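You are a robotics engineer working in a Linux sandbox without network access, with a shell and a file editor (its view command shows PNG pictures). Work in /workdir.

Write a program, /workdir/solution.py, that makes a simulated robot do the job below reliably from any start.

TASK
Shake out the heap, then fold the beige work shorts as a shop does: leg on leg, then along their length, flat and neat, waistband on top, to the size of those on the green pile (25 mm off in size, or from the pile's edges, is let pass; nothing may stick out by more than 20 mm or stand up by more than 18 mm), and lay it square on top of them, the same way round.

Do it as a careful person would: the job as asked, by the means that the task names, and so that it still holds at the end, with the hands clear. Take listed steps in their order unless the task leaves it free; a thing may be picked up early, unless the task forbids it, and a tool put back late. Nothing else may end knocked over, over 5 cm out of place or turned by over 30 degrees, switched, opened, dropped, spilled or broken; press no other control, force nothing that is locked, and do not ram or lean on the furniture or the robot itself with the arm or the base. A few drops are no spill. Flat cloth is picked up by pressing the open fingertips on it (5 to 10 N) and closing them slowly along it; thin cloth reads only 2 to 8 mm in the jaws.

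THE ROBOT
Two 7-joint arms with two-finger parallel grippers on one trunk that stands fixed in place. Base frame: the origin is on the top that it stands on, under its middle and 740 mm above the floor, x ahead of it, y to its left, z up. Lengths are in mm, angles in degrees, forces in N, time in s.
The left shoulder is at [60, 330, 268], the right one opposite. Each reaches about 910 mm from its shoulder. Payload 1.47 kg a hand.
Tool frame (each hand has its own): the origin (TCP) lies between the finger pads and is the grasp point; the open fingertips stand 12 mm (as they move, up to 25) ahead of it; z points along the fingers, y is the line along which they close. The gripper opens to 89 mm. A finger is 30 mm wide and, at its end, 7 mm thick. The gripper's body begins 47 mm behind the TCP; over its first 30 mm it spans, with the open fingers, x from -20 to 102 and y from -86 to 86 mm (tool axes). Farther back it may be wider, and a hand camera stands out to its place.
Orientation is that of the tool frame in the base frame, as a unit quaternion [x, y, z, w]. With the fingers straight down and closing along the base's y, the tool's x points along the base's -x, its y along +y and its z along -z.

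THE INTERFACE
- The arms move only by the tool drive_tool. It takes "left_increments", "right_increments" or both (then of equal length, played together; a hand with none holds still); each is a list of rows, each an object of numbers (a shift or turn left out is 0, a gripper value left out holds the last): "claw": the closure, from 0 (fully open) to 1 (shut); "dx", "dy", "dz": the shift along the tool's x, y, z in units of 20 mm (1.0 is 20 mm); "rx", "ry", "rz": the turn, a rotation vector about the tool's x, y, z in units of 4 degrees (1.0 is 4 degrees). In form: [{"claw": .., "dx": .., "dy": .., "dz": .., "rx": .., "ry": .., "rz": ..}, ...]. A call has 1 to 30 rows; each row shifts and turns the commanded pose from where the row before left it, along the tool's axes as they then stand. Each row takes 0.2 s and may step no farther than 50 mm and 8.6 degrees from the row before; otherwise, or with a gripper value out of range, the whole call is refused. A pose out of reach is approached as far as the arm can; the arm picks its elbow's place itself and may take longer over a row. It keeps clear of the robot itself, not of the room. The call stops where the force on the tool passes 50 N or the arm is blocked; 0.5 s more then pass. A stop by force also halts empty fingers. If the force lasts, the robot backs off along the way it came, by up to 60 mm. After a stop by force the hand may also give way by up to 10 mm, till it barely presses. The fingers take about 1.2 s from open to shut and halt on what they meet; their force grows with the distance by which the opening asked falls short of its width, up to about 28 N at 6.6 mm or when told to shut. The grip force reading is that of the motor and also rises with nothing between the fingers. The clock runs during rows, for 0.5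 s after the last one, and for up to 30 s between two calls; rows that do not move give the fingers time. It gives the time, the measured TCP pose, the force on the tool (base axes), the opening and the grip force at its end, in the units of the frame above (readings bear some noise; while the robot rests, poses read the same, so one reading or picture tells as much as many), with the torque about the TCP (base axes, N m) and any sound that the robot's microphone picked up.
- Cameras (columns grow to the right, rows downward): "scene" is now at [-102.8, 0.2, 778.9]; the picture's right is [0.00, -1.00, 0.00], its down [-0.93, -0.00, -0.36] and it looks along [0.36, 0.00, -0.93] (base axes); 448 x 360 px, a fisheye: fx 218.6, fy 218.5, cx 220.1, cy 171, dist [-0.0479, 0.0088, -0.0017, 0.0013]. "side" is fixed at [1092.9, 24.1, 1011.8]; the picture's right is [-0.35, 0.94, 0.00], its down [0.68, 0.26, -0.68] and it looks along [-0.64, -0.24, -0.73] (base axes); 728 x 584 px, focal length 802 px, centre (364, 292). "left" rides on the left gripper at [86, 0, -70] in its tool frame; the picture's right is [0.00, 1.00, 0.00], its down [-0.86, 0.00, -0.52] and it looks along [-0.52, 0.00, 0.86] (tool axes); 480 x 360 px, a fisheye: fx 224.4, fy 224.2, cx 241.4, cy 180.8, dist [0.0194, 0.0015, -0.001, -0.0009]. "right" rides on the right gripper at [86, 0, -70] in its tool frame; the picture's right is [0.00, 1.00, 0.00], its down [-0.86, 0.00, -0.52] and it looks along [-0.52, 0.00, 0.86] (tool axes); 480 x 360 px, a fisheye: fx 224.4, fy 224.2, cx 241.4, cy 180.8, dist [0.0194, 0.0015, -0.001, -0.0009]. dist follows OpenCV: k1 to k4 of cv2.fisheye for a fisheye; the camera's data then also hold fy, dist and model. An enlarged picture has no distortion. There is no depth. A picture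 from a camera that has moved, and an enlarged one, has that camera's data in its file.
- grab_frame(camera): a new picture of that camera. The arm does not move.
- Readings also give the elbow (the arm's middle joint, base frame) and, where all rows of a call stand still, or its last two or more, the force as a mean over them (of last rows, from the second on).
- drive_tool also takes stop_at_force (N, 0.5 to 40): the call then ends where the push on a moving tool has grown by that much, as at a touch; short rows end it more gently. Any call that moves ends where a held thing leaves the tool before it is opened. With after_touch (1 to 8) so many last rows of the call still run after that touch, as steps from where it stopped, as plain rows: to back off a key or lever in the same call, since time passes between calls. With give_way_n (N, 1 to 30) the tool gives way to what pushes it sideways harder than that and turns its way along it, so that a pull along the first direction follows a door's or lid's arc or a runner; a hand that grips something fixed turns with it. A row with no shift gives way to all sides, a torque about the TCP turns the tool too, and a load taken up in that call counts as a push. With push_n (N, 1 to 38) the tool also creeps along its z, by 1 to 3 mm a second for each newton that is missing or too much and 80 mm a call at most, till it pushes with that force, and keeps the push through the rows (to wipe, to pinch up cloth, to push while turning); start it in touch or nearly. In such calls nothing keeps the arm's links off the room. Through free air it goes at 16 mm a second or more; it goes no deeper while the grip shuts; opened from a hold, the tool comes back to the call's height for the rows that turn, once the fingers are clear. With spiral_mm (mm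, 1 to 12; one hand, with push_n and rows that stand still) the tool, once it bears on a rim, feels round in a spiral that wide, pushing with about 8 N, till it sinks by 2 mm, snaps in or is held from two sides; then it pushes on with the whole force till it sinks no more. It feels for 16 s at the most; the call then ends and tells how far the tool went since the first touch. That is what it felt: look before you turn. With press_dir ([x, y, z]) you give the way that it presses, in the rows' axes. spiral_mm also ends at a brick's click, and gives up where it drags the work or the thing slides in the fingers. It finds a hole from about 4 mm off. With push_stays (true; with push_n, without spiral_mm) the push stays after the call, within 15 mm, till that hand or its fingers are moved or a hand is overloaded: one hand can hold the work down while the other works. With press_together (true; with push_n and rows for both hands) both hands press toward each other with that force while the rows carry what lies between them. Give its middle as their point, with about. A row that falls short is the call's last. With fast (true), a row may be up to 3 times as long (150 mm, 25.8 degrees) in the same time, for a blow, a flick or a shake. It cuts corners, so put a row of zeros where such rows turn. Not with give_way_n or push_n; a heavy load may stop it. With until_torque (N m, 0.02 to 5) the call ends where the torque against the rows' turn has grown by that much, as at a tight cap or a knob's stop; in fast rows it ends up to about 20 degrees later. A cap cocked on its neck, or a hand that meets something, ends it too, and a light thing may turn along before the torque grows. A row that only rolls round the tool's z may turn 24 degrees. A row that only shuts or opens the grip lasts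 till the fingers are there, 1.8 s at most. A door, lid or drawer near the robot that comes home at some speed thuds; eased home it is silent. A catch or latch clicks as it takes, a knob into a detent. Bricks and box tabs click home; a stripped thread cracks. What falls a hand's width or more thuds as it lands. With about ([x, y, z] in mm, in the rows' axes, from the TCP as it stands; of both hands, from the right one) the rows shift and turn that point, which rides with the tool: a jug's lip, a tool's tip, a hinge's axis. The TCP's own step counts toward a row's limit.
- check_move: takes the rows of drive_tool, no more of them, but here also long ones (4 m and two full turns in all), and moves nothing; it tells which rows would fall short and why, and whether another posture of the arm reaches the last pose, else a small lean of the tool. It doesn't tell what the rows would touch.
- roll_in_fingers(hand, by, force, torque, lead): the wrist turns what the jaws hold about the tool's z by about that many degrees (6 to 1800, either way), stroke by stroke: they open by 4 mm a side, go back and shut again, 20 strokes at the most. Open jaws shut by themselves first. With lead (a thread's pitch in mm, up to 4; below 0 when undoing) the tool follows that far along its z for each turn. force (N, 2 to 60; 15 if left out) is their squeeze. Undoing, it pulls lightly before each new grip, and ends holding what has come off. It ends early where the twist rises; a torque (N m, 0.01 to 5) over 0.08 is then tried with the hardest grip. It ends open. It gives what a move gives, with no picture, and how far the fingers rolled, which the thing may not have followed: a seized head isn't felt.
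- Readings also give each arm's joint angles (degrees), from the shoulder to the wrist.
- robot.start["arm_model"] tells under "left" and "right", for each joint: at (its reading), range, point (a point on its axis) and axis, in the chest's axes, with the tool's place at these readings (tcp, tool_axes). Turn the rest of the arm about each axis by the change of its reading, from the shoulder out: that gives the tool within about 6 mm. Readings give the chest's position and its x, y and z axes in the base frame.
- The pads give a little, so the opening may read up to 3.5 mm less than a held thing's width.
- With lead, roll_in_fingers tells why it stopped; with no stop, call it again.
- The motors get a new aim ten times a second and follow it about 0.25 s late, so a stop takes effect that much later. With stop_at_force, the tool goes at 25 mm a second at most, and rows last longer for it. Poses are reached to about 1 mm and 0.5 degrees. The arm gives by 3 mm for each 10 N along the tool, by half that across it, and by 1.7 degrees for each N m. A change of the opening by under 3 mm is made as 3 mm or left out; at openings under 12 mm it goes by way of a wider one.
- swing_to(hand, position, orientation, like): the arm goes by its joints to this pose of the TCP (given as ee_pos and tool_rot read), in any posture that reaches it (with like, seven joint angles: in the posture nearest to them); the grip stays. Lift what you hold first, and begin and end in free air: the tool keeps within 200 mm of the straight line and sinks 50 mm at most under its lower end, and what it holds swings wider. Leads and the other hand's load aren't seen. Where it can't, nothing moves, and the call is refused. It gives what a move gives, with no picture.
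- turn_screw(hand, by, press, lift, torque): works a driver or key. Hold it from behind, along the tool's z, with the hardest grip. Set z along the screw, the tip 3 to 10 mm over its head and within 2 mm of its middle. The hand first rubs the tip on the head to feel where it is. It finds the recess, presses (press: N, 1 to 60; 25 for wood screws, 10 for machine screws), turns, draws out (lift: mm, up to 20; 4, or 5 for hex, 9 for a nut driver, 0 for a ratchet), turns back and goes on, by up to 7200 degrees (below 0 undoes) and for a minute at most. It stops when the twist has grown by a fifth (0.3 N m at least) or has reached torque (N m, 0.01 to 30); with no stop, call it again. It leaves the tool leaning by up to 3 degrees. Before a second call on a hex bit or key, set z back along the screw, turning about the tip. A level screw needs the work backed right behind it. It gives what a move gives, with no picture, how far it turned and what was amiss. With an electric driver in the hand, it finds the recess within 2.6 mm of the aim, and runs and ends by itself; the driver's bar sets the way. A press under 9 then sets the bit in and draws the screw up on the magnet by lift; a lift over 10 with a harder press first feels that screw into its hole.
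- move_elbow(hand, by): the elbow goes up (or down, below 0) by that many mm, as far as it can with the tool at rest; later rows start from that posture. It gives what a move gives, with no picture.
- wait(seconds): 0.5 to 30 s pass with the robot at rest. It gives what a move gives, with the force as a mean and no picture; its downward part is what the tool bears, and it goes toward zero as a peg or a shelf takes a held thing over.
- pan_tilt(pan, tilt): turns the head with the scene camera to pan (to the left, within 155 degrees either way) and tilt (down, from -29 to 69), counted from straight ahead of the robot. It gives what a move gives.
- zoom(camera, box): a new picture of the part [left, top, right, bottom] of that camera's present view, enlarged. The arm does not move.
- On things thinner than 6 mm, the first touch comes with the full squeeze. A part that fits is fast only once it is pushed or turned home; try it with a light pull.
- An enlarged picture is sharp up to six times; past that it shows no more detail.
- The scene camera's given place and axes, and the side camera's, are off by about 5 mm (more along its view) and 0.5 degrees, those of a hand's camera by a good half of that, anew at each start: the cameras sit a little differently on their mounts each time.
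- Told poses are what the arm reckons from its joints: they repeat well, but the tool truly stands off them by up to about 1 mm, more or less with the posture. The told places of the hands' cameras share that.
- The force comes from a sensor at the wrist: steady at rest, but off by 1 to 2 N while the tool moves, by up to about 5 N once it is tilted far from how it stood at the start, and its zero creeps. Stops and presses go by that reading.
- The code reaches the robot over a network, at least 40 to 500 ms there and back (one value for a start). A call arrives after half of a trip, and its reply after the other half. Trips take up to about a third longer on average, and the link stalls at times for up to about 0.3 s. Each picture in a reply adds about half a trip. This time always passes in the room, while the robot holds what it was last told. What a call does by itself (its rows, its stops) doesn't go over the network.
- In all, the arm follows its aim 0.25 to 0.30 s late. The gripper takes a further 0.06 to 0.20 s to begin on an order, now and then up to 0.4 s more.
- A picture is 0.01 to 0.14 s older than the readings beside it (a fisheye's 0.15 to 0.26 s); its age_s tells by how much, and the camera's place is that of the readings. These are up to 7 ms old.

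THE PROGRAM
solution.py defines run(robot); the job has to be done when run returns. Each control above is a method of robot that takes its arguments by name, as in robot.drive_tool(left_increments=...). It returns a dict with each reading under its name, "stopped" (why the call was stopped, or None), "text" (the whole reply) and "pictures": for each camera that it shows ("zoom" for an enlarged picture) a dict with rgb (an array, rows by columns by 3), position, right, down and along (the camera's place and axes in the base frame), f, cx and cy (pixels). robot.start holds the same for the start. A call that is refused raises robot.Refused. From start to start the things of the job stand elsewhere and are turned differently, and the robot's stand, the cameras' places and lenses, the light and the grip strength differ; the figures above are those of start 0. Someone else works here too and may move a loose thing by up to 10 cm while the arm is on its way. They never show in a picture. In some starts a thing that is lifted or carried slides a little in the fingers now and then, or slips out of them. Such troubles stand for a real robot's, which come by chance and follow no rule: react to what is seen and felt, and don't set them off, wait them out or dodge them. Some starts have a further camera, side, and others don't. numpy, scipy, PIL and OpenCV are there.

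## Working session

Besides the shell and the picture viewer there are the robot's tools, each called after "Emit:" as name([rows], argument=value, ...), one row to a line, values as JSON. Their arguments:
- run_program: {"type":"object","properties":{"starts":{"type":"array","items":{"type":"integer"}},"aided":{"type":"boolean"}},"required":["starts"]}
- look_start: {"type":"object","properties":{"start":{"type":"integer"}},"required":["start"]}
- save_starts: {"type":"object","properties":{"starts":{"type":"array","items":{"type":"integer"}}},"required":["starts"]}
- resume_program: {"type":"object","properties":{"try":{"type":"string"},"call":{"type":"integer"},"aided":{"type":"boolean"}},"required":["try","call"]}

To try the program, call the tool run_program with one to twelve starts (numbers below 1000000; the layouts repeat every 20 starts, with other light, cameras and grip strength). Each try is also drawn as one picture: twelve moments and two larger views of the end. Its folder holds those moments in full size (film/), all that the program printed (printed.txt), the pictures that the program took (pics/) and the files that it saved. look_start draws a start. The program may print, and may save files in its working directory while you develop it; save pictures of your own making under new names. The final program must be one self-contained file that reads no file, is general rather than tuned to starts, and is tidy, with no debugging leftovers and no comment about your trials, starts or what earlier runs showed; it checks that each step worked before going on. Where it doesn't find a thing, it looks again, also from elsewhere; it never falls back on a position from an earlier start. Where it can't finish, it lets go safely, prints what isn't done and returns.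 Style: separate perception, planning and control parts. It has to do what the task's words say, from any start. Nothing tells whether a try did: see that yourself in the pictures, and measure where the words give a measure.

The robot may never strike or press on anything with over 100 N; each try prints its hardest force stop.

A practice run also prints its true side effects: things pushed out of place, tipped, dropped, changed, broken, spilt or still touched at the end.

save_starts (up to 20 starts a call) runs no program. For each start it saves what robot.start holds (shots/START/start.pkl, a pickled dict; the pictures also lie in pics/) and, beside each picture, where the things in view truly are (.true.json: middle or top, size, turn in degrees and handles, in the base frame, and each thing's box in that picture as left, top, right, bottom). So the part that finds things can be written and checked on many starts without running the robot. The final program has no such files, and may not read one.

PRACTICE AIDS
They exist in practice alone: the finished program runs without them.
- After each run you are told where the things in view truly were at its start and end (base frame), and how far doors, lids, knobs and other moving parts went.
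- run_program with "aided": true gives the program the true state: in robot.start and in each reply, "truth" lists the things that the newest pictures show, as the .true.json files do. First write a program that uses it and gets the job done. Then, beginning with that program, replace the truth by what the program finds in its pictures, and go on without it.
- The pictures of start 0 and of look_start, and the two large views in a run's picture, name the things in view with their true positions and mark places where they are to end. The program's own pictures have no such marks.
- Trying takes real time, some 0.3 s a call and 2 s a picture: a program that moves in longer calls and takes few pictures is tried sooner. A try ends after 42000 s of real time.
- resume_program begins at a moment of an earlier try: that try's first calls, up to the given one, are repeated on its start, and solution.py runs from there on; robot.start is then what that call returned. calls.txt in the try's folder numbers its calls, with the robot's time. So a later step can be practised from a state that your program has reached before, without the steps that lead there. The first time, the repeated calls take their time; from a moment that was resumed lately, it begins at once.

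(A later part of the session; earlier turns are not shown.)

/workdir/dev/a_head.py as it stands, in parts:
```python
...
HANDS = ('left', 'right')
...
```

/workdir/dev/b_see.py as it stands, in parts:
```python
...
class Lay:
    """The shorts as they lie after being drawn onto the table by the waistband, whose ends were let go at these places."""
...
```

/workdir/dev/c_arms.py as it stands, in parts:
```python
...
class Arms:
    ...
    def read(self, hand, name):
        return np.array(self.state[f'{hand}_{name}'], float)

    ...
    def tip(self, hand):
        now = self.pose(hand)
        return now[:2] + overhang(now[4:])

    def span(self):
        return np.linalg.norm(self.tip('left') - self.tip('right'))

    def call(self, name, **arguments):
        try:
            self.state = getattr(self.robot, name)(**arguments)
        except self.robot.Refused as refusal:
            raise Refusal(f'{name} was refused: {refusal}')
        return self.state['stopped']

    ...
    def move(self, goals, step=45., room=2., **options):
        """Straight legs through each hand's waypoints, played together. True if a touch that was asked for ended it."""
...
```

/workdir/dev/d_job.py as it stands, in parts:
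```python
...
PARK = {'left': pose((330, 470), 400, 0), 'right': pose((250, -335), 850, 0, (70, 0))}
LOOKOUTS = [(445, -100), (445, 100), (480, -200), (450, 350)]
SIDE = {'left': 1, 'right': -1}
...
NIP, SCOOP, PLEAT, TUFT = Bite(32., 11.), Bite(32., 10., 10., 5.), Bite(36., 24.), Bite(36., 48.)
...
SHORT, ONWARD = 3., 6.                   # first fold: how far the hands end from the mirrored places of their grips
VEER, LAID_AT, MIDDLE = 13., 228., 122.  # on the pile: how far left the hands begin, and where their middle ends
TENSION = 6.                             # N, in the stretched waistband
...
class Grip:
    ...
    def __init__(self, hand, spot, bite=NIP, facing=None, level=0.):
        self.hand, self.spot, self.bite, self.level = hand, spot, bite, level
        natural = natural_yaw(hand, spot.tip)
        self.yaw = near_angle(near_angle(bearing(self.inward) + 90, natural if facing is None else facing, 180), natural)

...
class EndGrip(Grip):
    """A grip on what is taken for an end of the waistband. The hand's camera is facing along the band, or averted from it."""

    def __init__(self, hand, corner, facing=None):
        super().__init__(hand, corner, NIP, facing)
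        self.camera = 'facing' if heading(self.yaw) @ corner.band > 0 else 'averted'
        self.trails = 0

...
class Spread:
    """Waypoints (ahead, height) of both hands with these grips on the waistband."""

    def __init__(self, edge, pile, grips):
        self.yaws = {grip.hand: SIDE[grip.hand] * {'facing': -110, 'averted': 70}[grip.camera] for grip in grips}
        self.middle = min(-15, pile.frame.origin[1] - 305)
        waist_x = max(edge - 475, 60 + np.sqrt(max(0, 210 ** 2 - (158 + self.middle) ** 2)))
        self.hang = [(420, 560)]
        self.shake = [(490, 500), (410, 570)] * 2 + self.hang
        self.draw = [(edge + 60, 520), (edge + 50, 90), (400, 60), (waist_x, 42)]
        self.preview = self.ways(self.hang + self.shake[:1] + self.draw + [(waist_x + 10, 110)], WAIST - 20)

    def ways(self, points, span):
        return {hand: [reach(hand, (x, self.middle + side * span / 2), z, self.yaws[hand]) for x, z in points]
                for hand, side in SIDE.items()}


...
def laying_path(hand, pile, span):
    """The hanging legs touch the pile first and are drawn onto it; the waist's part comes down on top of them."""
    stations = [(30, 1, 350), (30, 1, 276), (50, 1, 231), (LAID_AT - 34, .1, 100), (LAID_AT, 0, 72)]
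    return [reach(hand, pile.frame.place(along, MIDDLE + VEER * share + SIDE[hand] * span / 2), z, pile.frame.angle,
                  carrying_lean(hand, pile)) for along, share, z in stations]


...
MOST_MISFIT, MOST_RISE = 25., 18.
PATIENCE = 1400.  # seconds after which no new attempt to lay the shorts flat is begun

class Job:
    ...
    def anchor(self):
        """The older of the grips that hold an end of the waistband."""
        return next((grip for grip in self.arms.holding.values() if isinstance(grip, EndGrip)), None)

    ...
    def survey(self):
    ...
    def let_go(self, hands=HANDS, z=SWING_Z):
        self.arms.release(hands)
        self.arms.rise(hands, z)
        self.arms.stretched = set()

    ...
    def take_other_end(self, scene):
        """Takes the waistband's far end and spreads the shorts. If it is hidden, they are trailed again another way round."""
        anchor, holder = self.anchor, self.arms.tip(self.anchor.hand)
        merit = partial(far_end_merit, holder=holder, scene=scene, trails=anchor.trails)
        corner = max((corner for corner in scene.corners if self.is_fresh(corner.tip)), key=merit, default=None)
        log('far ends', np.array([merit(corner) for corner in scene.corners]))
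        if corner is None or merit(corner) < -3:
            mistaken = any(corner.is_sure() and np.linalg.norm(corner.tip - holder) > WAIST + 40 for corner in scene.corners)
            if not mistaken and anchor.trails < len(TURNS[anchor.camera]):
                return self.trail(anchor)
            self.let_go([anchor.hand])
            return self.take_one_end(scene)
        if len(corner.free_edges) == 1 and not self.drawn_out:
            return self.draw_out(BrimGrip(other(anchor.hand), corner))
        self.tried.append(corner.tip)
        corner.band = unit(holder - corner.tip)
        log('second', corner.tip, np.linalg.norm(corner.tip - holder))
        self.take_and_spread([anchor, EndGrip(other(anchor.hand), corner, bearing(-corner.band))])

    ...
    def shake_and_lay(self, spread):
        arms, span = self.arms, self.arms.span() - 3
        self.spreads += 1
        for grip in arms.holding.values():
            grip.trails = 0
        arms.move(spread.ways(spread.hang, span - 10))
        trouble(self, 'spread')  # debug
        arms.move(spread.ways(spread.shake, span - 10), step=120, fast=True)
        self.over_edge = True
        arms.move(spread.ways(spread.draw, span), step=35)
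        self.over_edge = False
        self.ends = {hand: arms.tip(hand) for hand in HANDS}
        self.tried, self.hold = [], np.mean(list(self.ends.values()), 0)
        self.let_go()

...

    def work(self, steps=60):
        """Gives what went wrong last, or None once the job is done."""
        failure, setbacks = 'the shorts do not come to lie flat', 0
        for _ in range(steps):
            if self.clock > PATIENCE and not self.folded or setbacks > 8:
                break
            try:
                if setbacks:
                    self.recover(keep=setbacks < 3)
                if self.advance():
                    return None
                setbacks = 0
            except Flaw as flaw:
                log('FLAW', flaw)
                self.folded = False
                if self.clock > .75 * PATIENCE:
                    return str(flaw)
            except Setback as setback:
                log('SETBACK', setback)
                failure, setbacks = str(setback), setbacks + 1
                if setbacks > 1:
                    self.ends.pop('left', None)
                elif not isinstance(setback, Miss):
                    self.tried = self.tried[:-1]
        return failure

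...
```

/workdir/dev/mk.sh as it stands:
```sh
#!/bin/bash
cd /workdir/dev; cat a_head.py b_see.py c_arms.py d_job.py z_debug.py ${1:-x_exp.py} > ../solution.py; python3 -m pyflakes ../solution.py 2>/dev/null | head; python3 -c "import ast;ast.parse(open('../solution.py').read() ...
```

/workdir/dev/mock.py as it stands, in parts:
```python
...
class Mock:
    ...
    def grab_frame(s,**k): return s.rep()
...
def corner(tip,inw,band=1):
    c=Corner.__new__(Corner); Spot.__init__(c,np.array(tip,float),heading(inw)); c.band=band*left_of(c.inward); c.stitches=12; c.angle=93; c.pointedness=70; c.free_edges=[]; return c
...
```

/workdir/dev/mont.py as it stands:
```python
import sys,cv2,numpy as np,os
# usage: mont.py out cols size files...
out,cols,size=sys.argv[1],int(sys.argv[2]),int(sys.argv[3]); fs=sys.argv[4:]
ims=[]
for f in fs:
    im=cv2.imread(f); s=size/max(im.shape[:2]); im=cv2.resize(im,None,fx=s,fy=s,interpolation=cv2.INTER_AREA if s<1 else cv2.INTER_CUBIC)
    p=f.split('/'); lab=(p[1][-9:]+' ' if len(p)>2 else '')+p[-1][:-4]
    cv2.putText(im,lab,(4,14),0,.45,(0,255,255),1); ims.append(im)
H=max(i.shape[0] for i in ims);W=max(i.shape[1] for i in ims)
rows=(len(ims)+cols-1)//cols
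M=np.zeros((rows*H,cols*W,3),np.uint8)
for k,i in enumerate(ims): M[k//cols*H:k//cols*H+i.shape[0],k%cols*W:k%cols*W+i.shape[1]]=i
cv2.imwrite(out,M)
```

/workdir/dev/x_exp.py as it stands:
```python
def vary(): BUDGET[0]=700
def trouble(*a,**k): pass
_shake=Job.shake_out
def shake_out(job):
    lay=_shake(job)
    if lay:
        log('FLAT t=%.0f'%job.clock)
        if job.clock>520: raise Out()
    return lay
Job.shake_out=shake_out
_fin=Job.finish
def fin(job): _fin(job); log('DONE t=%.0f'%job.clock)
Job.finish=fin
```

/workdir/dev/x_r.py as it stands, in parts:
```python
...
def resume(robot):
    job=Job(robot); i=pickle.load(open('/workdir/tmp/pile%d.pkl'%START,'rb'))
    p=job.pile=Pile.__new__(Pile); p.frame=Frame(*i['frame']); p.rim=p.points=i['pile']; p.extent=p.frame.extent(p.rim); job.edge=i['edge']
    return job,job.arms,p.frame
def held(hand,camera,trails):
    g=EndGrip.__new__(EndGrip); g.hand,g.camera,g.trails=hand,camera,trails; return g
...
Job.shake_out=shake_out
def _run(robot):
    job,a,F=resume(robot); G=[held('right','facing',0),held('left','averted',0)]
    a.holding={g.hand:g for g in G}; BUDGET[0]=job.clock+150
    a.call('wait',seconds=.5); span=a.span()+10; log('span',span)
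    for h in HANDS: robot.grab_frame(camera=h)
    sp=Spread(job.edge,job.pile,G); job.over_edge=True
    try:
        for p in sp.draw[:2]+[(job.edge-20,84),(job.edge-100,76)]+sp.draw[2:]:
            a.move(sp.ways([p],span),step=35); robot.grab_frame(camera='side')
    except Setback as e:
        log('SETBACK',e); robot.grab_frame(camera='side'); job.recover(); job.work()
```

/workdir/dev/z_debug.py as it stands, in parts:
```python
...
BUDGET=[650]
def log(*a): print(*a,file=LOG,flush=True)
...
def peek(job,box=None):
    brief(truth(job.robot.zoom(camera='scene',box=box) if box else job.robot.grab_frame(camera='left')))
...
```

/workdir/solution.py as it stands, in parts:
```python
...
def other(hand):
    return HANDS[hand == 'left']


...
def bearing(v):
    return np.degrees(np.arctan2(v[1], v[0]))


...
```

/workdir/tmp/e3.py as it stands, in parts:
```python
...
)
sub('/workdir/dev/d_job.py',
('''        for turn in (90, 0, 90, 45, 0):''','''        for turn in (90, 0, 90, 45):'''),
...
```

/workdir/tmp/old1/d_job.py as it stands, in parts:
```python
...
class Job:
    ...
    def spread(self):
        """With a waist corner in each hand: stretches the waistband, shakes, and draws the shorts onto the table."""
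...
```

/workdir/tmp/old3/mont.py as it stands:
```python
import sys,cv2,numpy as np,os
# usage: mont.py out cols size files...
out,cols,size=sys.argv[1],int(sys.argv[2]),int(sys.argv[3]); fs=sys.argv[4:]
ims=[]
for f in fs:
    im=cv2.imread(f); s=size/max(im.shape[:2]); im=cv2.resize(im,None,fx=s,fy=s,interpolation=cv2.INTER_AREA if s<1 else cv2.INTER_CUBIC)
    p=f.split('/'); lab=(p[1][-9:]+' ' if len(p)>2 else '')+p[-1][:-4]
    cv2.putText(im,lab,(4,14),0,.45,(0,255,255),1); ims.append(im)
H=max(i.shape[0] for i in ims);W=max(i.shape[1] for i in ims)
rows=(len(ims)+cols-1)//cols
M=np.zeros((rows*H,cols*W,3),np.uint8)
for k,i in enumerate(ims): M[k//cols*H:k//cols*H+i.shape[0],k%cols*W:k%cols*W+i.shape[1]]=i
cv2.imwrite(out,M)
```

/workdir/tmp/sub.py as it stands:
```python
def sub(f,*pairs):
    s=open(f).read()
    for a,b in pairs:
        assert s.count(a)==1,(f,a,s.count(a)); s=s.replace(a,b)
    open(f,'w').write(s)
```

View /workdir/tmp/m.png

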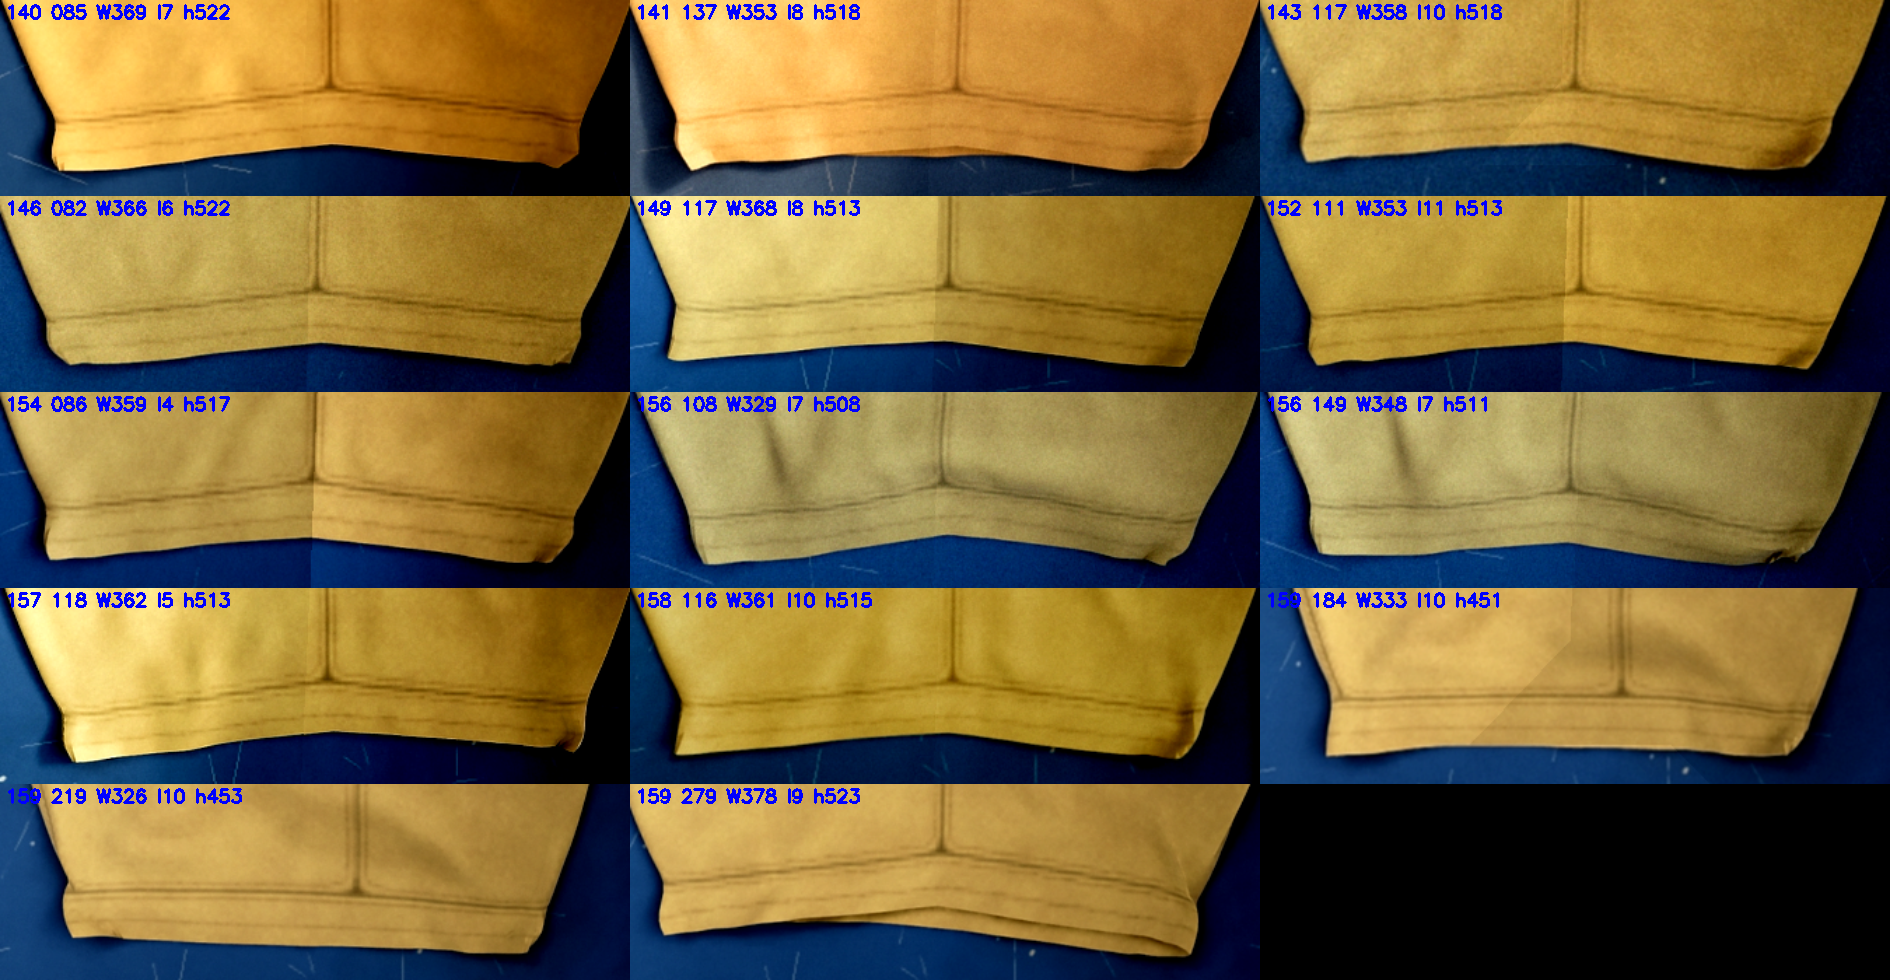

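```bash
cd /workdir; python3 - <<'E'
s=open('dev/x_r.py').read().split('def _run(robot):')[0]
s+='''def _run(robot):
    job,a,F=resume(robot); G=[held('right','facing',0),held('left','averted',0)]
    a.holding={g.hand:g for g in G}; BUDGET[0]=job.clock
    a.call('wait',seconds=.5); span=a.span()+10; log('span',span)
    for h in HANDS: robot.grab_frame(camera=h)
    robot.pan_tilt(pan=0,tilt=30); peek(job,[130,110,340,260])
    sp=Spread(job.edge,job.pile,G); job.over_edge=True; wx=sp.draw[-1][0]
    a.move(sp.ways([sp.draw[0],(job.edge+50,125),(job.edge-60,125)],span),step=35); robot.grab_frame(camera='right'); peek(job,[130,170,340,300])
    a.move(sp.ways([(wx+35,110)],span),step=35); robot.grab_frame(camera='right')
    a.move(sp.ways([(wx+12,80),(wx,42)],span),step=35); robot.grab_frame(camera='right')
    job.ends={h:a.tip(h) for h in HANDS}; job.let_go(); BUDGET[0]=1e4
    Lay(job.survey(),job.ends)
'''
open('dev/x_r.py','w').write(s)
E
dev/mk.sh x_r.py
```

```text
(no output)
```

Emit:
resume_program(try="054_start156", call=80, aided=true)

```text
start 156: the program ran to its end; ended at 163 s after 27 calls; force stops 0; side effects: none; picture: runs/056_start156/film.png
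truly, at the start (base frame, mm): beige work shorts middle [439.0, -186.0, 30.0], its own corners (two of the hem, then the upper outer ends) [[488.0, -194.0, 1.0], [482.0, -82.0, 1.0], [366.0, -62.0, 4.0], [343.0, -204.0, 3.0]], the middle of its top edge [415.0, -105.0, 1.0], 19% lying open
truly, at the end (base frame, mm): beige work shorts middle [438.0, -14.0, 4.0], its own corners (two of the hem, then the upper outer ends) [[673.0, -280.0, 15.0], [675.0, 260.0, 15.0], [206.0, 155.0, 11.0], [203.0, -183.0, 10.0]], the middle of its top edge [219.0, -15.0, 2.0], 93% lying open; folded green shorts middle [460.0, 449.0, 24.0], turned 89.0 degrees; duster middle [216.0, 554.0, 19.0], its own corners [[298.0, 500.0, 4.0], [230.0, 561.0, 1.0], [246.0, 602.0, 25.0], [134.0, 445.0, 2.0]], 28% lying open; folded green shorts middle [469.0, 448.0, 8.0], turned 86.0 degrees
```

```bash
cd /workdir; cut -d'|' -f1 runs/056_start156/log.txt | cut -c1-160; python3 dev/mont.py tmp/m.png 3 600 $(ls runs/056_start156/pics/*.png | grep -v -e /000_ -e scene | head -7) runs/056_start156/view*.png
```

```text
t=131.5 r=695 wait L[418, 140, 560, 70, 6, -3] F[ 0.2 -0.6 -1.3] w2.8 g27 m135 R[418, -167, 561, 110, 4, 2] F[ 0.4  0.4 -1.4] w2.8 g28 m64  
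span 314.99555268455777
   own [[433, -260, 81], [402, 209, 75], [421, 140, 533], [407, -175, 531]] neck [374.0, -14.0, 449.0] open 0.16 top 546.0 corners [[442, -275, 188], [477, 182,
t=139.5 r=745 drive L[619, 143, 125, 70, 0, 0] F[ 0.6 -3.4 -1.4] w2.8 g27 m147 R[621, -174, 124, 110, 0, 0] F[ 1.   2.8 -1.6] w2.8 g27 m25  
   own [[738, -254, -340], [717, 235, -342], [620, 145, 98], [610, -182, 92]] neck [591.0, -16.0, 14.0] open 0.28 top 112.0 corners [[747, -264, -298], [728, 23
t=143.7 r=776 drive L[250, 141, 113, 70, 0, 0] F[ 0.3 -1.7 -0.5] w2.8 g27 m98 R[250, -172, 111, 110, -2, -1] F[ 0.4  1.5 -0.8] w2.8 g28 m77  
t=145.4 r=787 drive L[216, 141, 42, 70, -4, 5] F[ 0.5 -2.5 -0.3] w2.8 g28 m78 R[217, -168, 43, 110, -8, -9] F[ 0.7  1.6 -0.2] w2.8 g28 m96  
t=147.1 r=795 drive L[216, 141, 42, 70, -5, 6] F[ 0.  -0.4 -0.2] w39.6 g0 m82 R[217, -169, 42, 110, -8, -9] F[ 0.4  0.  -0.4] w39.6 g0 m98  
t=148.7 r=796 drive L[221, 134, 111, 70, -4, 6] F[ 0.1 -0.6 -0.3] w39.6 g0 m126 R[227, -158, 111, 110, -8, -9] F[ 0.2  0.2 -0.7] w39.6 g0 m96  
t=150.0 r=797 drive L[221, 134, 150, 70, 0, 0] F[ 0.2 -0.4 -0.5] w39.6 g0 m106 R[227, -158, 149, 110, 0, 0] F[ 0.4  0.2 -0.6] w39.6 g0 m52  
t=153.4 r=799 swing L[330, 470, 400, 0, 0, 0] F[ 0.3 -1.1  0.2] w39.6 g0 m145 R[227, -158, 149, 110, 0, 0] F[ 0.3  0.  -0.5] w39.6 g0 m52  
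t=156.6 r=801 swing L[330, 470, 400, 0, 0, 0] F[ 0.1 -0.5 -0.2] w39.6 g0 m145 R[335, -100, 490, 0, 15, 0] F[ 0.4  0.  -0.5] w39.6 g0 m70  
t=158.1 r=802 drive L[330, 470, 400, 0, 0, 0] F[ 0.1 -0.5 -0.2] w39.6 g0 m145 R[335, -100, 490, 0, 15, 0] F[ 0.5  0.  -0.5] w79.6 g0 m70  
VIEW 1 survey t=158 B[ 211 -185] w16 a138 -[672 -41] w2 a97 -[674  18] w3 a91 A[210 158] w28 a115
   own [[673, -280, 15], [675, 260, 15], [206, 155, 11], [203, -183, 10]] neck [219.0, -15.0, 2.0] open 0.93 top 29.0 corners [[674, -286, 2], [677, 261, 2], [2
lay [209.9 158. ] [ 210.6 -185.4] 343.401396069384 [210.3 -19.7] 0.6163423820033387 6.977521 516.0153246180927
```

View /workdir/tmp/m.png

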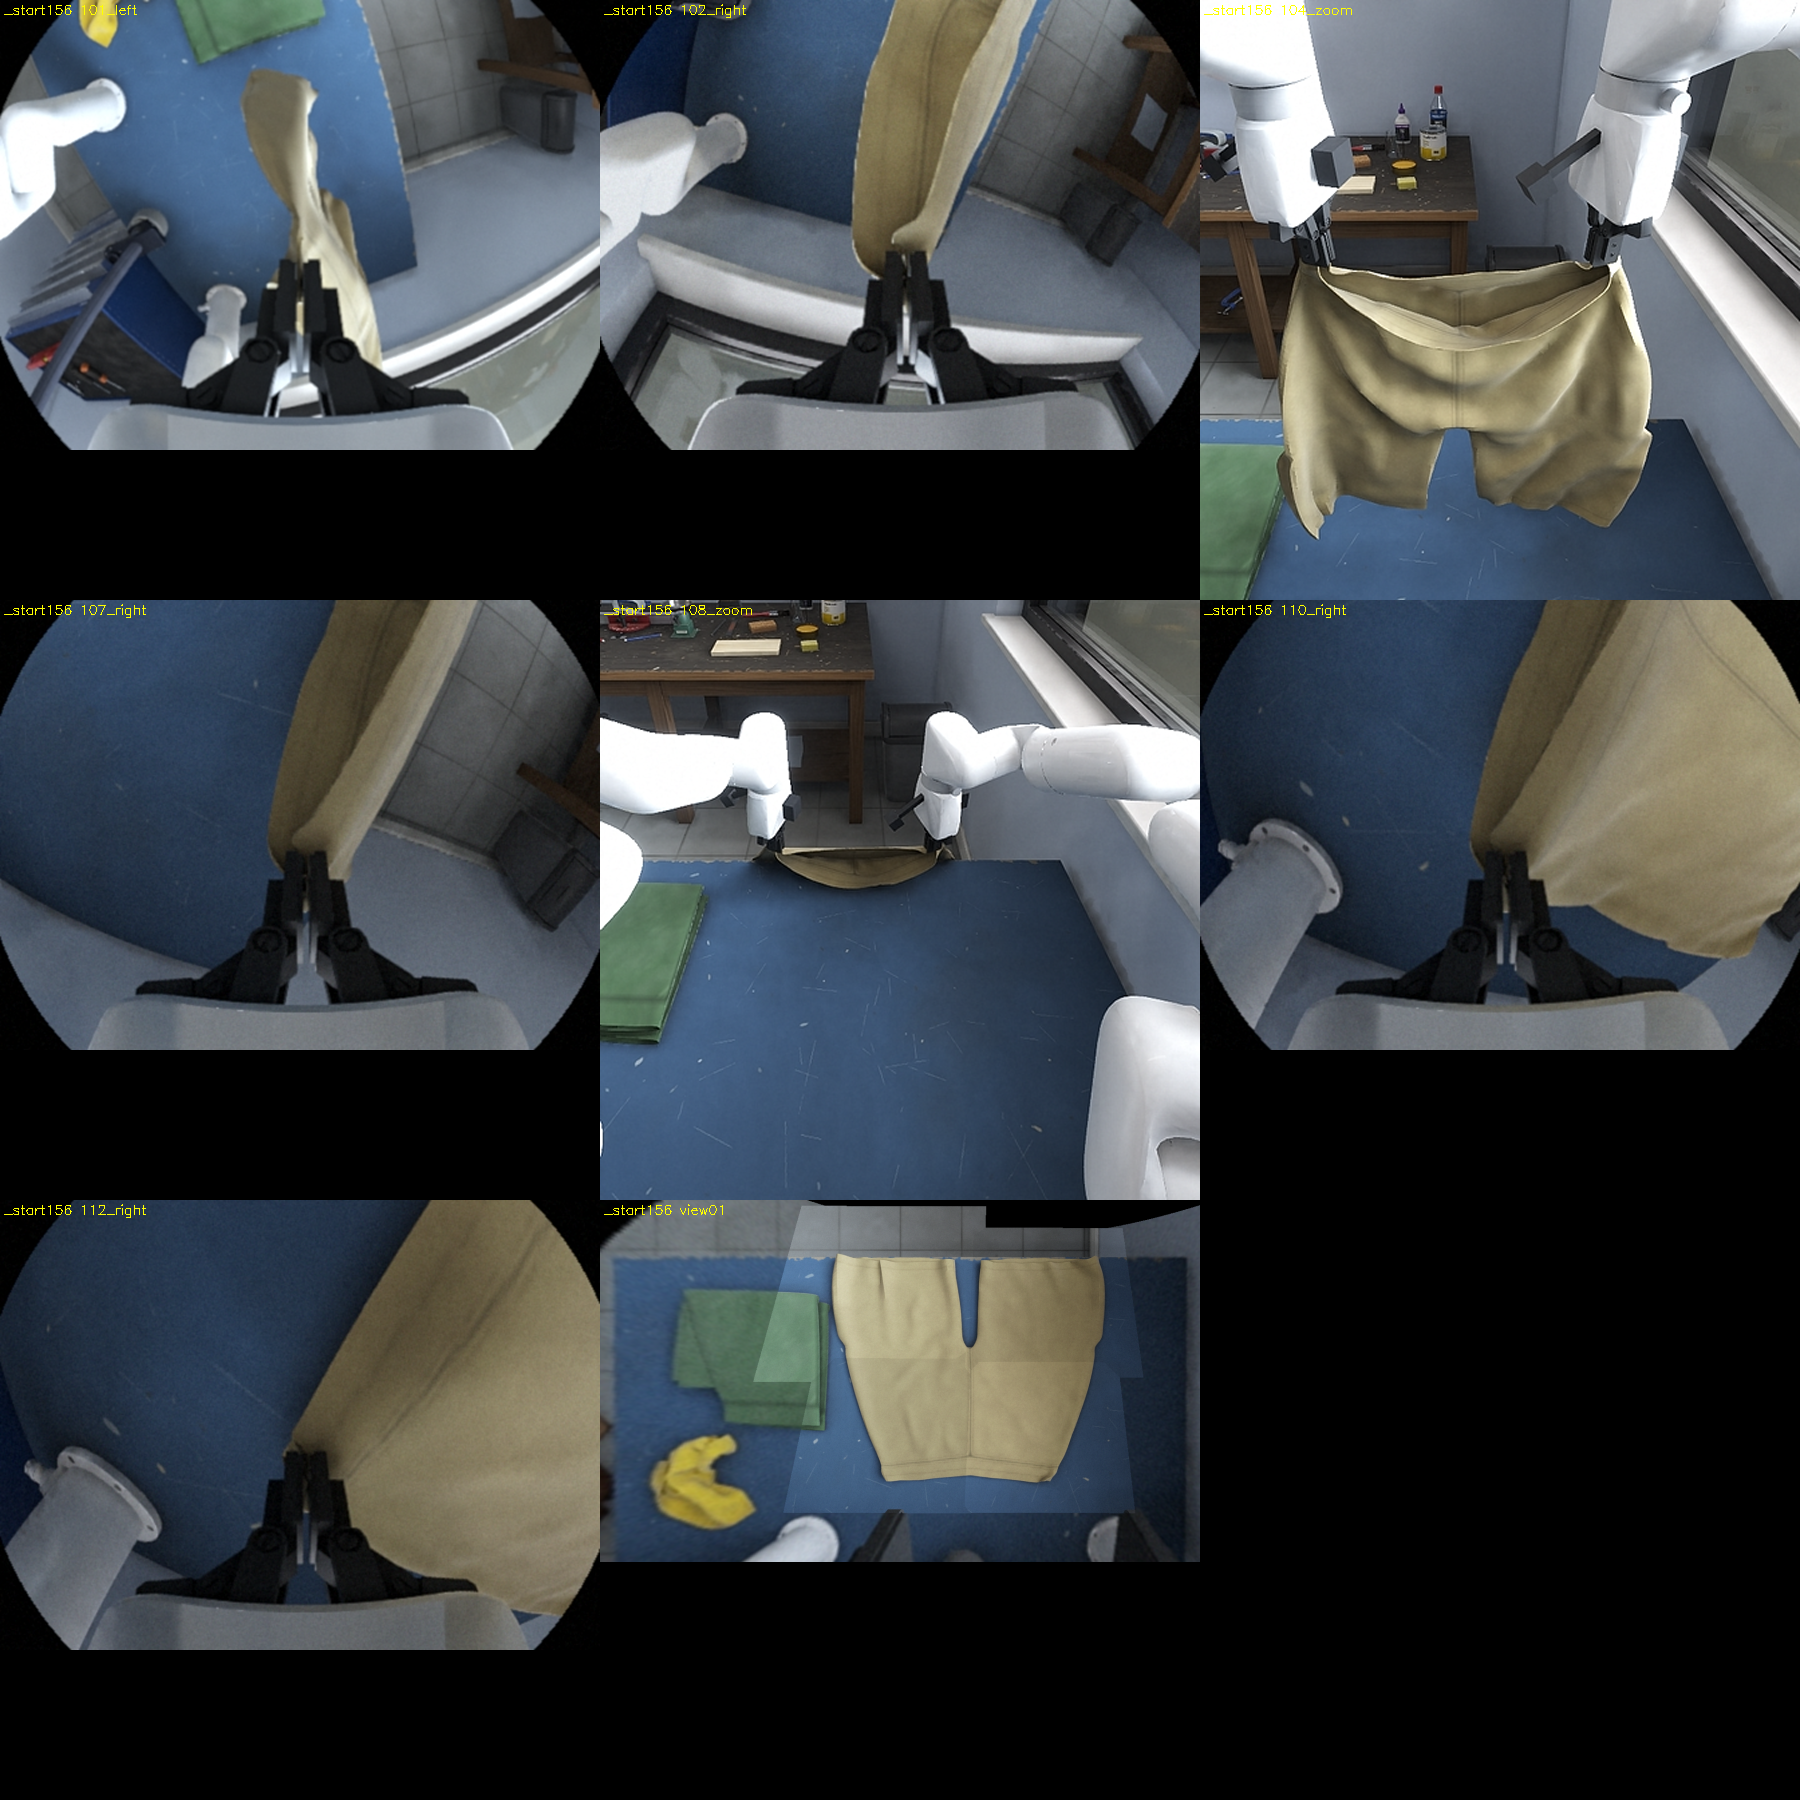

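```bash
cd /workdir; python3 - <<'E'
import sys; sys.path.insert(0,'tmp')
from sub import sub
sub('dev/d_job.py',
("(480, -200), (450, 350)]","(480, -200), (450, 220)]"),
("[(edge + 60, 520), (edge + 50, 90), (400, 60), (waist_x, 42)]","[(edge + 60, 520), (edge + 50, 135), (waist_x + 35, 110), (waist_x + 12, 80), (waist_x, 42)]"),
('''    """Waypoints (ahead, height) of both hands with these grips on the waistband."""
''','''    """Waypoints (ahead, height) of both hands with these grips on the waistband.

    The shorts are drawn in over the table's far edge, so high that a sagging waistband is not turned under by it."""
'''),
("arms, span = self.arms, self.arms.span() - 3\n","arms, span = self.arms, self.arms.span() - 6\n"),
("arms.move(spread.ways(spread.hang, span - 10))","arms.move(spread.ways(spread.hang, span - 7))"),
("spread.ways(spread.shake, span - 10)","spread.ways(spread.shake, span - 7)"),
("[(30, 1, 350), (30, 1, 276), (50, 1, 231),","[(38, 1, 350), (38, 1, 276), (58, 1, 231),"),
("13., 228., 122.","13., 228., 124."),
("PATIENCE = 1400.","PATIENCE = 1700."),("steps=60","steps=80"),
("""    def __init__(self, hand, corner, facing=None):
        super().__init__(hand, corner, NIP, facing)""","""    def __init__(self, hand, corner, facing=None, bite=NIP):
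        super().__init__(hand, corner, bite, facing)"""),
("EndGrip(other(anchor.hand), corner, bearing(-corner.band))]","EndGrip(other(anchor.hand), corner, bearing(-corner.band), SCOOP)]"))
E
cat tmp/k9.py | head -30; sed -i 's/BUDGET\[0\]=700/BUDGET[0]=330/; s/job.clock>520/job.clock>300/' dev/x_exp.py; dev/mk.sh; python3 tmp/undef.py solution.py;  timeout 550 python3 tmp/smoke.py runs/037_start102 1,3,4,5,6,7 2>&1 | tail -3
```

```text
exec(open('/workdir/dev/mock.py').read())
L=pickle.load(open('/workdir/tmp/lays.pkl','rb'))
def scn(cs,mean):
    s=Scene.__new__(Scene); s.corners=cs; s.points=np.array([mean],float); return s
def stretcher(j,spans):
    a=j.arms
    def st(d,f,most):
        s=spans.pop(0); p=a.pose('left'); p[1]+=s-a.span(); a.move({'left':[p]}); return a.span()
    j.stretch=st
for k in map(int,sys.argv[1:]):
    E,po,ang,B,inw=L[k]; print('==',k,L[k])
    # respread
    r,j=make(E,po,ang); a=j.arms; j.pile.beyond=lambda xy:100; stretcher(j,[365])
    g=[EndGrip(h,corner((300,-100),0),90) for h in HANDS]; sp=Spread(E,j.pile,g); wx=sp.draw[-1][0]-8
    cs={'left':corner((wx,sp.middle+180),-45,-1),'right':corner((wx,sp.middle-180),45,1)}
    gs=[EndGrip(h,cs[h],90) for h in HANDS[::-1]]; print([(g.camera,round(g.yaw),g.above(40)) for g in gs])
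    goto(j,'right',LOOKOUTS[0]); r.reset(); attempt(r,'respread',lambda:j.take_and_spread(gs))
    for h in HANDS:
      for band in (1,-1):
        r,j=make(E,po,ang); a=j.arms; j.pile.beyond=lambda xy:100; stretcher(j,[250,365])
        g=EndGrip(h,corner((400,-50),10,band)); attempt(r,'first %s %s'%(h,g.camera),lambda:j.take_and_trail(g))
        for i in range(3):
            t=g.turn(); attempt(r,'  turn %d'%t,lambda:j.trail(g)); goto(j,other(h),LOOKOUTS[0]); r.report('    look')
            if i==1:
                g.trails=2; A=corner(a.tip(h)+[-100*(h=='right')-20,-270*SIDE[h]],20*SIDE[h],band); A.stitches=40
                attempt(r,'  short spread',lambda:j.take_other_end(scn([A],[480,-50]))); g.trails=3
        A=corner(a.tip(h)+[-100*(h=='right')-20,-300*SIDE[h]],20*SIDE[h],band); A.stitches=40
        attempt(r,'  spread',lambda:j.take_other_end(scn([A],[480,-50]))); print('    ',j.anchor,j.ends)
      r,j=make(E,po,ang); attempt(r,'drag '+h,lambda:j.take_and_trail(Grip(h,corner((400,-50),10),PLEAT)))
unused globals ['START', 'peek']
unused members []
unknown members []
   relief known 0.97 flat 49 rise 14.0
out of views
end L (23, [461.0, 430.0, 109.0], [73, -1, -87, 139, -1, 41, 81]) R 35 gap 44 miss 0
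```

Emit:
run_program(starts=[162,163,164,165,167,168,170,171,173,175,176,179], aided=true)

```text
start 162: the program ran to its end; ended at 448 s after 235 calls; force stops 0; side effects: none; picture: runs/057_start162/film.png
truly, at the start (base frame, mm): beige work shorts middle [338.0, -270.0, 30.0], its own corners (two of the hem, then the upper outer ends) [[388.0, -273.0, 1.0], [369.0, -163.0, 1.0], [251.0, -155.0, 4.0], [244.0, -299.0, 3.0]], the middle of its top edge [304.0, -193.0, 1.0], 19% lying open
truly, at the end (base frame, mm): beige work shorts middle [401.0, 405.0, 41.0], its own corners (two of the hem, then the upper outer ends) [[336.0, 544.0, 34.0], [313.0, 552.0, 47.0], [274.0, 453.0, 34.0], [257.0, 443.0, 44.0]], the middle of its top edge [268.0, 271.0, 35.0], 31% lying open; folded green shorts middle [390.0, 431.0, 24.0], turned 95.0 degrees; folded green shorts middle [397.0, 430.0, 8.0], turned 92.0 degrees; duster middle [116.0, 554.0, 19.0], its own corners [[198.0, 500.0, 4.0], [130.0, 561.0, 1.0], [146.0, 602.0, 25.0], [34.0, 445.0, 2.0]], 28% lying open
The shorts lie folded on the pile, 11 mm off its edges or size at most, and stand up by 14 mm.

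start 163: the program ran to its end; ended at 405 s after 195 calls; force stops 0; side effects: none; picture: runs/057_start163/film.png
truly, at the start (base frame, mm): beige work shorts middle [380.0, -256.0, 30.0], its own corners (two of the hem, then the upper outer ends) [[428.0, -271.0, 1.0], [439.0, -160.0, 1.0], [328.0, -122.0, 4.0], [282.0, -258.0, 3.0]], the middle of its top edge [369.0, -172.0, 1.0], 19% lying open
truly, at the end (base frame, mm): beige work shorts middle [401.0, 400.0, 41.0], its own corners (two of the hem, then the upper outer ends) [[338.0, 540.0, 33.0], [305.0, 545.0, 44.0], [259.0, 453.0, 38.0], [251.0, 422.0, 45.0]], the middle of its top edge [275.0, 272.0, 33.0], 32% lying open; folded green shorts middle [384.0, 418.0, 24.0], turned 95.0 degrees; folded green shorts middle [391.0, 418.0, 8.0], turned 92.0 degrees; duster middle [116.0, 554.0, 19.0], its own corners [[198.0, 500.0, 4.0], [130.0, 561.0, 1.0], [146.0, 603.0, 25.0], [34.0, 445.0, 2.0]], 28% lying open
The shorts lie folded on the pile, 15 mm off its edges or size at most, and stand up by 10 mm.

start 164: the program ran to its end; ended at 359 s after 206 calls; force stops 0; side effects: none; picture: runs/057_start164/film.png
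truly, at the start (base frame, mm): beige work shorts middle [516.0, -270.0, 30.0], its own corners (two of the hem, then the upper outer ends) [[565.0, -280.0, 1.0], [564.0, -168.0, 1.0], [449.0, -142.0, 4.0], [419.0, -283.0, 3.0]], the middle of its top edge [495.0, -188.0, 1.0], 19% lying open
truly, at the end (base frame, mm): beige work shorts middle [409.0, 27.0, 18.0], its own corners (two of the hem, then the upper outer ends) [[527.0, -169.0, 3.0], [281.0, 212.0, 39.0], [405.0, -52.0, 47.0], [496.0, -201.0, 20.0]], the middle of its top edge [376.0, -110.0, 3.0], 36% lying open; folded green shorts middle [465.0, 500.0, 24.0], turned 97.0 degrees; duster middle [216.0, 554.0, 19.0], its own corners [[298.0, 500.0, 4.0], [230.0, 561.0, 1.0], [246.0, 602.0, 25.0], [134.0, 445.0, 2.0]], 28% lying open; folded green shorts middle [472.0, 498.0, 8.0], turned 95.0 degrees

start 165: the program ran to its end; ended at 338 s after 157 calls; force stops 0; side effects: none; picture: runs/057_start165/film.png
truly, at the start (base frame, mm): beige work shorts middle [480.0, -251.0, 30.0], its own corners (two of the hem, then the upper outer ends) [[523.0, -277.0, 1.0], [560.0, -172.0, 1.0], [460.0, -109.0, 4.0], [385.0, -231.0, 3.0]], the middle of its top edge [489.0, -167.0, 1.0], 19% lying open
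truly, at the end (base frame, mm): beige work shorts middle [493.0, 438.0, 41.0], its own corners (two of the hem, then the upper outer ends) [[433.0, 590.0, 34.0], [409.0, 587.0, 47.0], [337.0, 486.0, 33.0], [355.0, 489.0, 49.0]], the middle of its top edge [348.0, 325.0, 36.0], 32% lying open; duster middle [216.0, 554.0, 19.0], its own corners [[298.0, 500.0, 4.0], [230.0, 561.0, 1.0], [246.0, 603.0, 25.0], [134.0, 445.0, 2.0]], 28% lying open; folded green shorts middle [486.0, 466.0, 24.0], turned 90.0 degrees; folded green shorts middle [494.0, 468.0, 8.0], turned 88.0 degrees
The shorts lie folded on the pile, 14 mm off its edges or size at most, and stand up by 10 mm.

start 167: the program ran to its end; ended at 342 s after 174 calls; force stops 0; side effects: none; picture: runs/057_start167/film.png
truly, at the start (base frame, mm): beige work shorts middle [451.0, -267.0, 30.0], its own corners (two of the hem, then the upper outer ends) [[499.0, -255.0, 1.0], [451.0, -154.0, 1.0], [335.0, -181.0, 4.0], [369.0, -320.0, 3.0]], the middle of its top edge [397.0, -201.0, 1.0], 19% lying open
truly, at the end (base frame, mm): beige work shorts middle [486.0, 365.0, 42.0], its own corners (two of the hem, then the upper outer ends) [[418.0, 517.0, 34.0], [388.0, 506.0, 47.0], [347.0, 421.0, 38.0], [336.0, 401.0, 42.0]], the middle of its top edge [360.0, 233.0, 34.0], 32% lying open; duster middle [216.0, 554.0, 19.0], its own corners [[298.0, 500.0, 4.0], [230.0, 561.0, 1.0], [246.0, 603.0, 25.0], [134.0, 445.0, 2.0]], 28% lying open; folded green shorts middle [474.0, 388.0, 24.0], turned 93.0 degrees; folded green shorts middle [482.0, 389.0, 8.0], turned 90.0 degrees
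The shorts lie folded on the pile, 14 mm off its edges or size at most, and stand up by 9 mm.

start 168: the program ran to its end; ended at 358 s after 177 calls; force stops 0; side effects: none; picture: runs/057_start168/film.png
truly, at the start (base frame, mm): beige work shorts middle [472.0, -211.0, 30.0], its own corners (two of the hem, then the upper outer ends) [[522.0, -218.0, 1.0], [515.0, -107.0, 1.0], [398.0, -87.0, 4.0], [376.0, -229.0, 3.0]], the middle of its top edge [447.0, -130.0, 1.0], 19% lying open
truly, at the end (base frame, mm): beige work shorts middle [516.0, 394.0, 41.0], its own corners (two of the hem, then the upper outer ends) [[447.0, 545.0, 34.0], [420.0, 541.0, 46.0], [365.0, 446.0, 38.0], [369.0, 426.0, 47.0]], the middle of its top edge [382.0, 273.0, 35.0], 31% lying open; duster middle [216.0, 554.0, 19.0], its own corners [[298.0, 500.0, 4.0], [230.0, 561.0, 1.0], [246.0, 603.0, 25.0], [134.0, 445.0, 2.0]], 28% lying open; folded green shorts middle [501.0, 414.0, 24.0], turned 93.0 degrees; folded green shorts middle [508.0, 414.0, 8.0], turned 91.0 degrees
The shorts lie folded on the pile, 13 mm off its edges or size at most, and stand up by 9 mm.

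start 170: the program ran to its end; ended at 325 s after 171 calls; force stops 0; side effects: none; picture: runs/057_start170/film.png
truly, at the start (base frame, mm): beige work shorts middle [449.0, -259.0, 30.0], its own corners (two of the hem, then the upper outer ends) [[498.0, -248.0, 1.0], [453.0, -146.0, 1.0], [337.0, -169.0, 4.0], [366.0, -310.0, 3.0]], the middle of its top edge [398.0, -192.0, 1.0], 19% lying open
truly, at the end (base frame, mm): beige work shorts middle [494.0, 443.0, 41.0], its own corners (two of the hem, then the upper outer ends) [[448.0, 600.0, 34.0], [411.0, 602.0, 45.0], [333.0, 481.0, 42.0], [348.0, 472.0, 49.0]], the middle of its top edge [356.0, 318.0, 35.0], 32% lying open; folded green shorts middle [472.0, 475.0, 24.0], turned 93.0 degrees; duster middle [216.0, 554.0, 19.0], its own corners [[300.0, 501.0, 6.0], [230.0, 561.0, 1.0], [246.0, 602.0, 25.0], [134.0, 445.0, 2.0]], 28% lying open; folded green shorts middle [480.0, 476.0, 8.0], turned 90.0 degrees
The shorts lie folded on the pile, 14 mm off its edges or size at most, and stand up by 10 mm.

start 171: the program ran to its end; ended at 390 s after 208 calls; force stops 0; side effects: none; picture: runs/057_start171/film.png
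truly, at the start (base frame, mm): beige work shorts middle [375.0, -180.0, 30.0], its own corners (two of the hem, then the upper outer ends) [[420.0, -200.0, 1.0], [444.0, -91.0, 1.0], [337.0, -41.0, 4.0], [277.0, -172.0, 3.0]], the middle of its top edge [372.0, -96.0, 1.0], 19% lying open
truly, at the end (base frame, mm): beige work shorts middle [443.0, 400.0, 41.0], its own corners (two of the hem, then the upper outer ends) [[390.0, 553.0, 34.0], [348.0, 547.0, 45.0], [303.0, 465.0, 38.0], [300.0, 429.0, 47.0]], the middle of its top edge [314.0, 284.0, 34.0], 32% lying open; folded green shorts middle [421.0, 422.0, 24.0], turned 91.0 degrees; folded green shorts middle [429.0, 424.0, 8.0], turned 88.0 degrees; duster middle [166.0, 554.0, 19.0], its own corners [[248.0, 500.0, 4.0], [180.0, 561.0, 1.0], [196.0, 602.0, 25.0], [84.0, 445.0, 2.0]], 28% lying open
The shorts lie folded on the pile, 20 mm off its edges or size at most, and stand up by 12 mm.

start 173: the program ran to its end; ended at 323 s after 158 calls; force stops 0; side effects: none; picture: runs/057_start173/film.png
truly, at the start (base frame, mm): beige work shorts middle [431.0, -259.0, 30.0], its own corners (two of the hem, then the upper outer ends) [[479.0, -246.0, 1.0], [430.0, -146.0, 1.0], [315.0, -173.0, 4.0], [349.0, -313.0, 3.0]], the middle of its top edge [377.0, -194.0, 1.0], 19% lying open
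truly, at the end (base frame, mm): beige work shorts middle [504.0, 429.0, 41.0], its own corners (two of the hem, then the upper outer ends) [[428.0, 579.0, 34.0], [397.0, 574.0, 39.0], [373.0, 488.0, 41.0], [359.0, 455.0, 46.0]], the middle of its top edge [384.0, 305.0, 33.0], 31% lying open; duster middle [216.0, 554.0, 19.0], its own corners [[298.0, 500.0, 4.0], [230.0, 561.0, 1.0], [246.0, 603.0, 25.0], [134.0, 445.0, 2.0]], 28% lying open; folded green shorts middle [488.0, 439.0, 24.0], turned 96.0 degrees; folded green shorts middle [495.0, 438.0, 8.0], turned 93.0 degrees
The shorts lie folded on the pile, 8 mm off its edges or size at most, and stand up by 11 mm.

start 175: the program ran to its end; ended at 427 s after 210 calls; force stops 0; side effects: none; picture: runs/057_start175/film.png
truly, at the start (base frame, mm): beige work shorts middle [311.0, -196.0, 30.0], its own corners (two of the hem, then the upper outer ends) [[361.0, -200.0, 1.0], [346.0, -89.0, 1.0], [228.0, -79.0, 4.0], [217.0, -222.0, 3.0]], the middle of its top edge [280.0, -118.0, 1.0], 19% lying open
truly, at the end (base frame, mm): beige work shorts middle [388.0, 488.0, 41.0], its own corners (two of the hem, then the upper outer ends) [[304.0, 623.0, 34.0], [267.0, 623.0, 39.0], [248.0, 535.0, 37.0], [249.0, 495.0, 47.0]], the middle of its top edge [278.0, 354.0, 34.0], 32% lying open; folded green shorts middle [372.0, 500.0, 24.0], turned 100.0 degrees; folded green shorts middle [378.0, 496.0, 8.0], turned 98.0 degrees; duster middle [116.0, 554.0, 19.0], its own corners [[209.0, 495.0, 13.0], [130.0, 561.0, 1.0], [146.0, 603.0, 25.0], [34.0, 445.0, 2.0]], 29% lying open
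The shorts lie folded on the pile, 8 mm off its edges or size at most, and stand up by 11 mm.

start 176: the program ran to its end; ended at 378 s after 193 calls; force stops 0; side effects: none; picture: runs/057_start176/film.png
truly, at the start (base frame, mm): beige work shorts middle [439.0, -186.0, 30.0], its own corners (two of the hem, then the upper outer ends) [[488.0, -194.0, 1.0], [482.0, -82.0, 1.0], [366.0, -62.0, 4.0], [343.0, -204.0, 3.0]], the middle of its top edge [415.0, -105.0, 1.0], 19% lying open
truly, at the end (base frame, mm): beige work shorts middle [476.0, 428.0, 41.0], its own corners (two of the hem, then the upper outer ends) [[424.0, 585.0, 34.0], [393.0, 581.0, 46.0], [349.0, 496.0, 37.0], [335.0, 472.0, 41.0]], the middle of its top edge [341.0, 312.0, 33.0], 32% lying open; folded green shorts middle [460.0, 449.0, 24.0], turned 89.0 degrees; duster middle [216.0, 554.0, 19.0], its own corners [[298.0, 500.0, 4.0], [230.0, 561.0, 1.0], [246.0, 602.0, 25.0], [134.0, 445.0, 2.0]], 28% lying open; folded green shorts middle [469.0, 448.0, 8.0], turned 86.0 degrees
The shorts lie folded on the pile, 10 mm off its edges or size at most, and stand up by 9 mm.

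start 179: the program ran to its end; ended at 500 s after 237 calls; force stops 0; side effects: none; picture: runs/057_start179/film.png
truly, at the start (base frame, mm): beige work shorts middle [321.0, -200.0, 30.0], its own corners (two of the hem, then the upper outer ends) [[369.0, -188.0, 1.0], [320.0, -87.0, 1.0], [205.0, -114.0, 4.0], [239.0, -254.0, 3.0]], the middle of its top edge [267.0, -135.0, 1.0], 19% lying open
truly, at the end (base frame, mm): beige work shorts middle [395.0, 420.0, 42.0], its own corners (two of the hem, then the upper outer ends) [[334.0, 555.0, 33.0], [291.0, 556.0, 42.0], [290.0, 470.0, 49.0], [251.0, 444.0, 41.0]], the middle of its top edge [277.0, 306.0, 33.0], 30% lying open; folded green shorts middle [390.0, 433.0, 24.0], turned 97.0 degrees; folded green shorts middle [397.0, 430.0, 8.0], turned 95.0 degrees; duster middle [116.0, 554.0, 19.0], its own corners [[198.0, 500.0, 4.0], [130.0, 561.0, 1.0], [146.0, 602.0, 25.0], [34.0, 445.0, 2.0]], 28% lying open
The shorts lie folded on the pile, 12 mm off its edges or size at most, and stand up by 11 mm.
```

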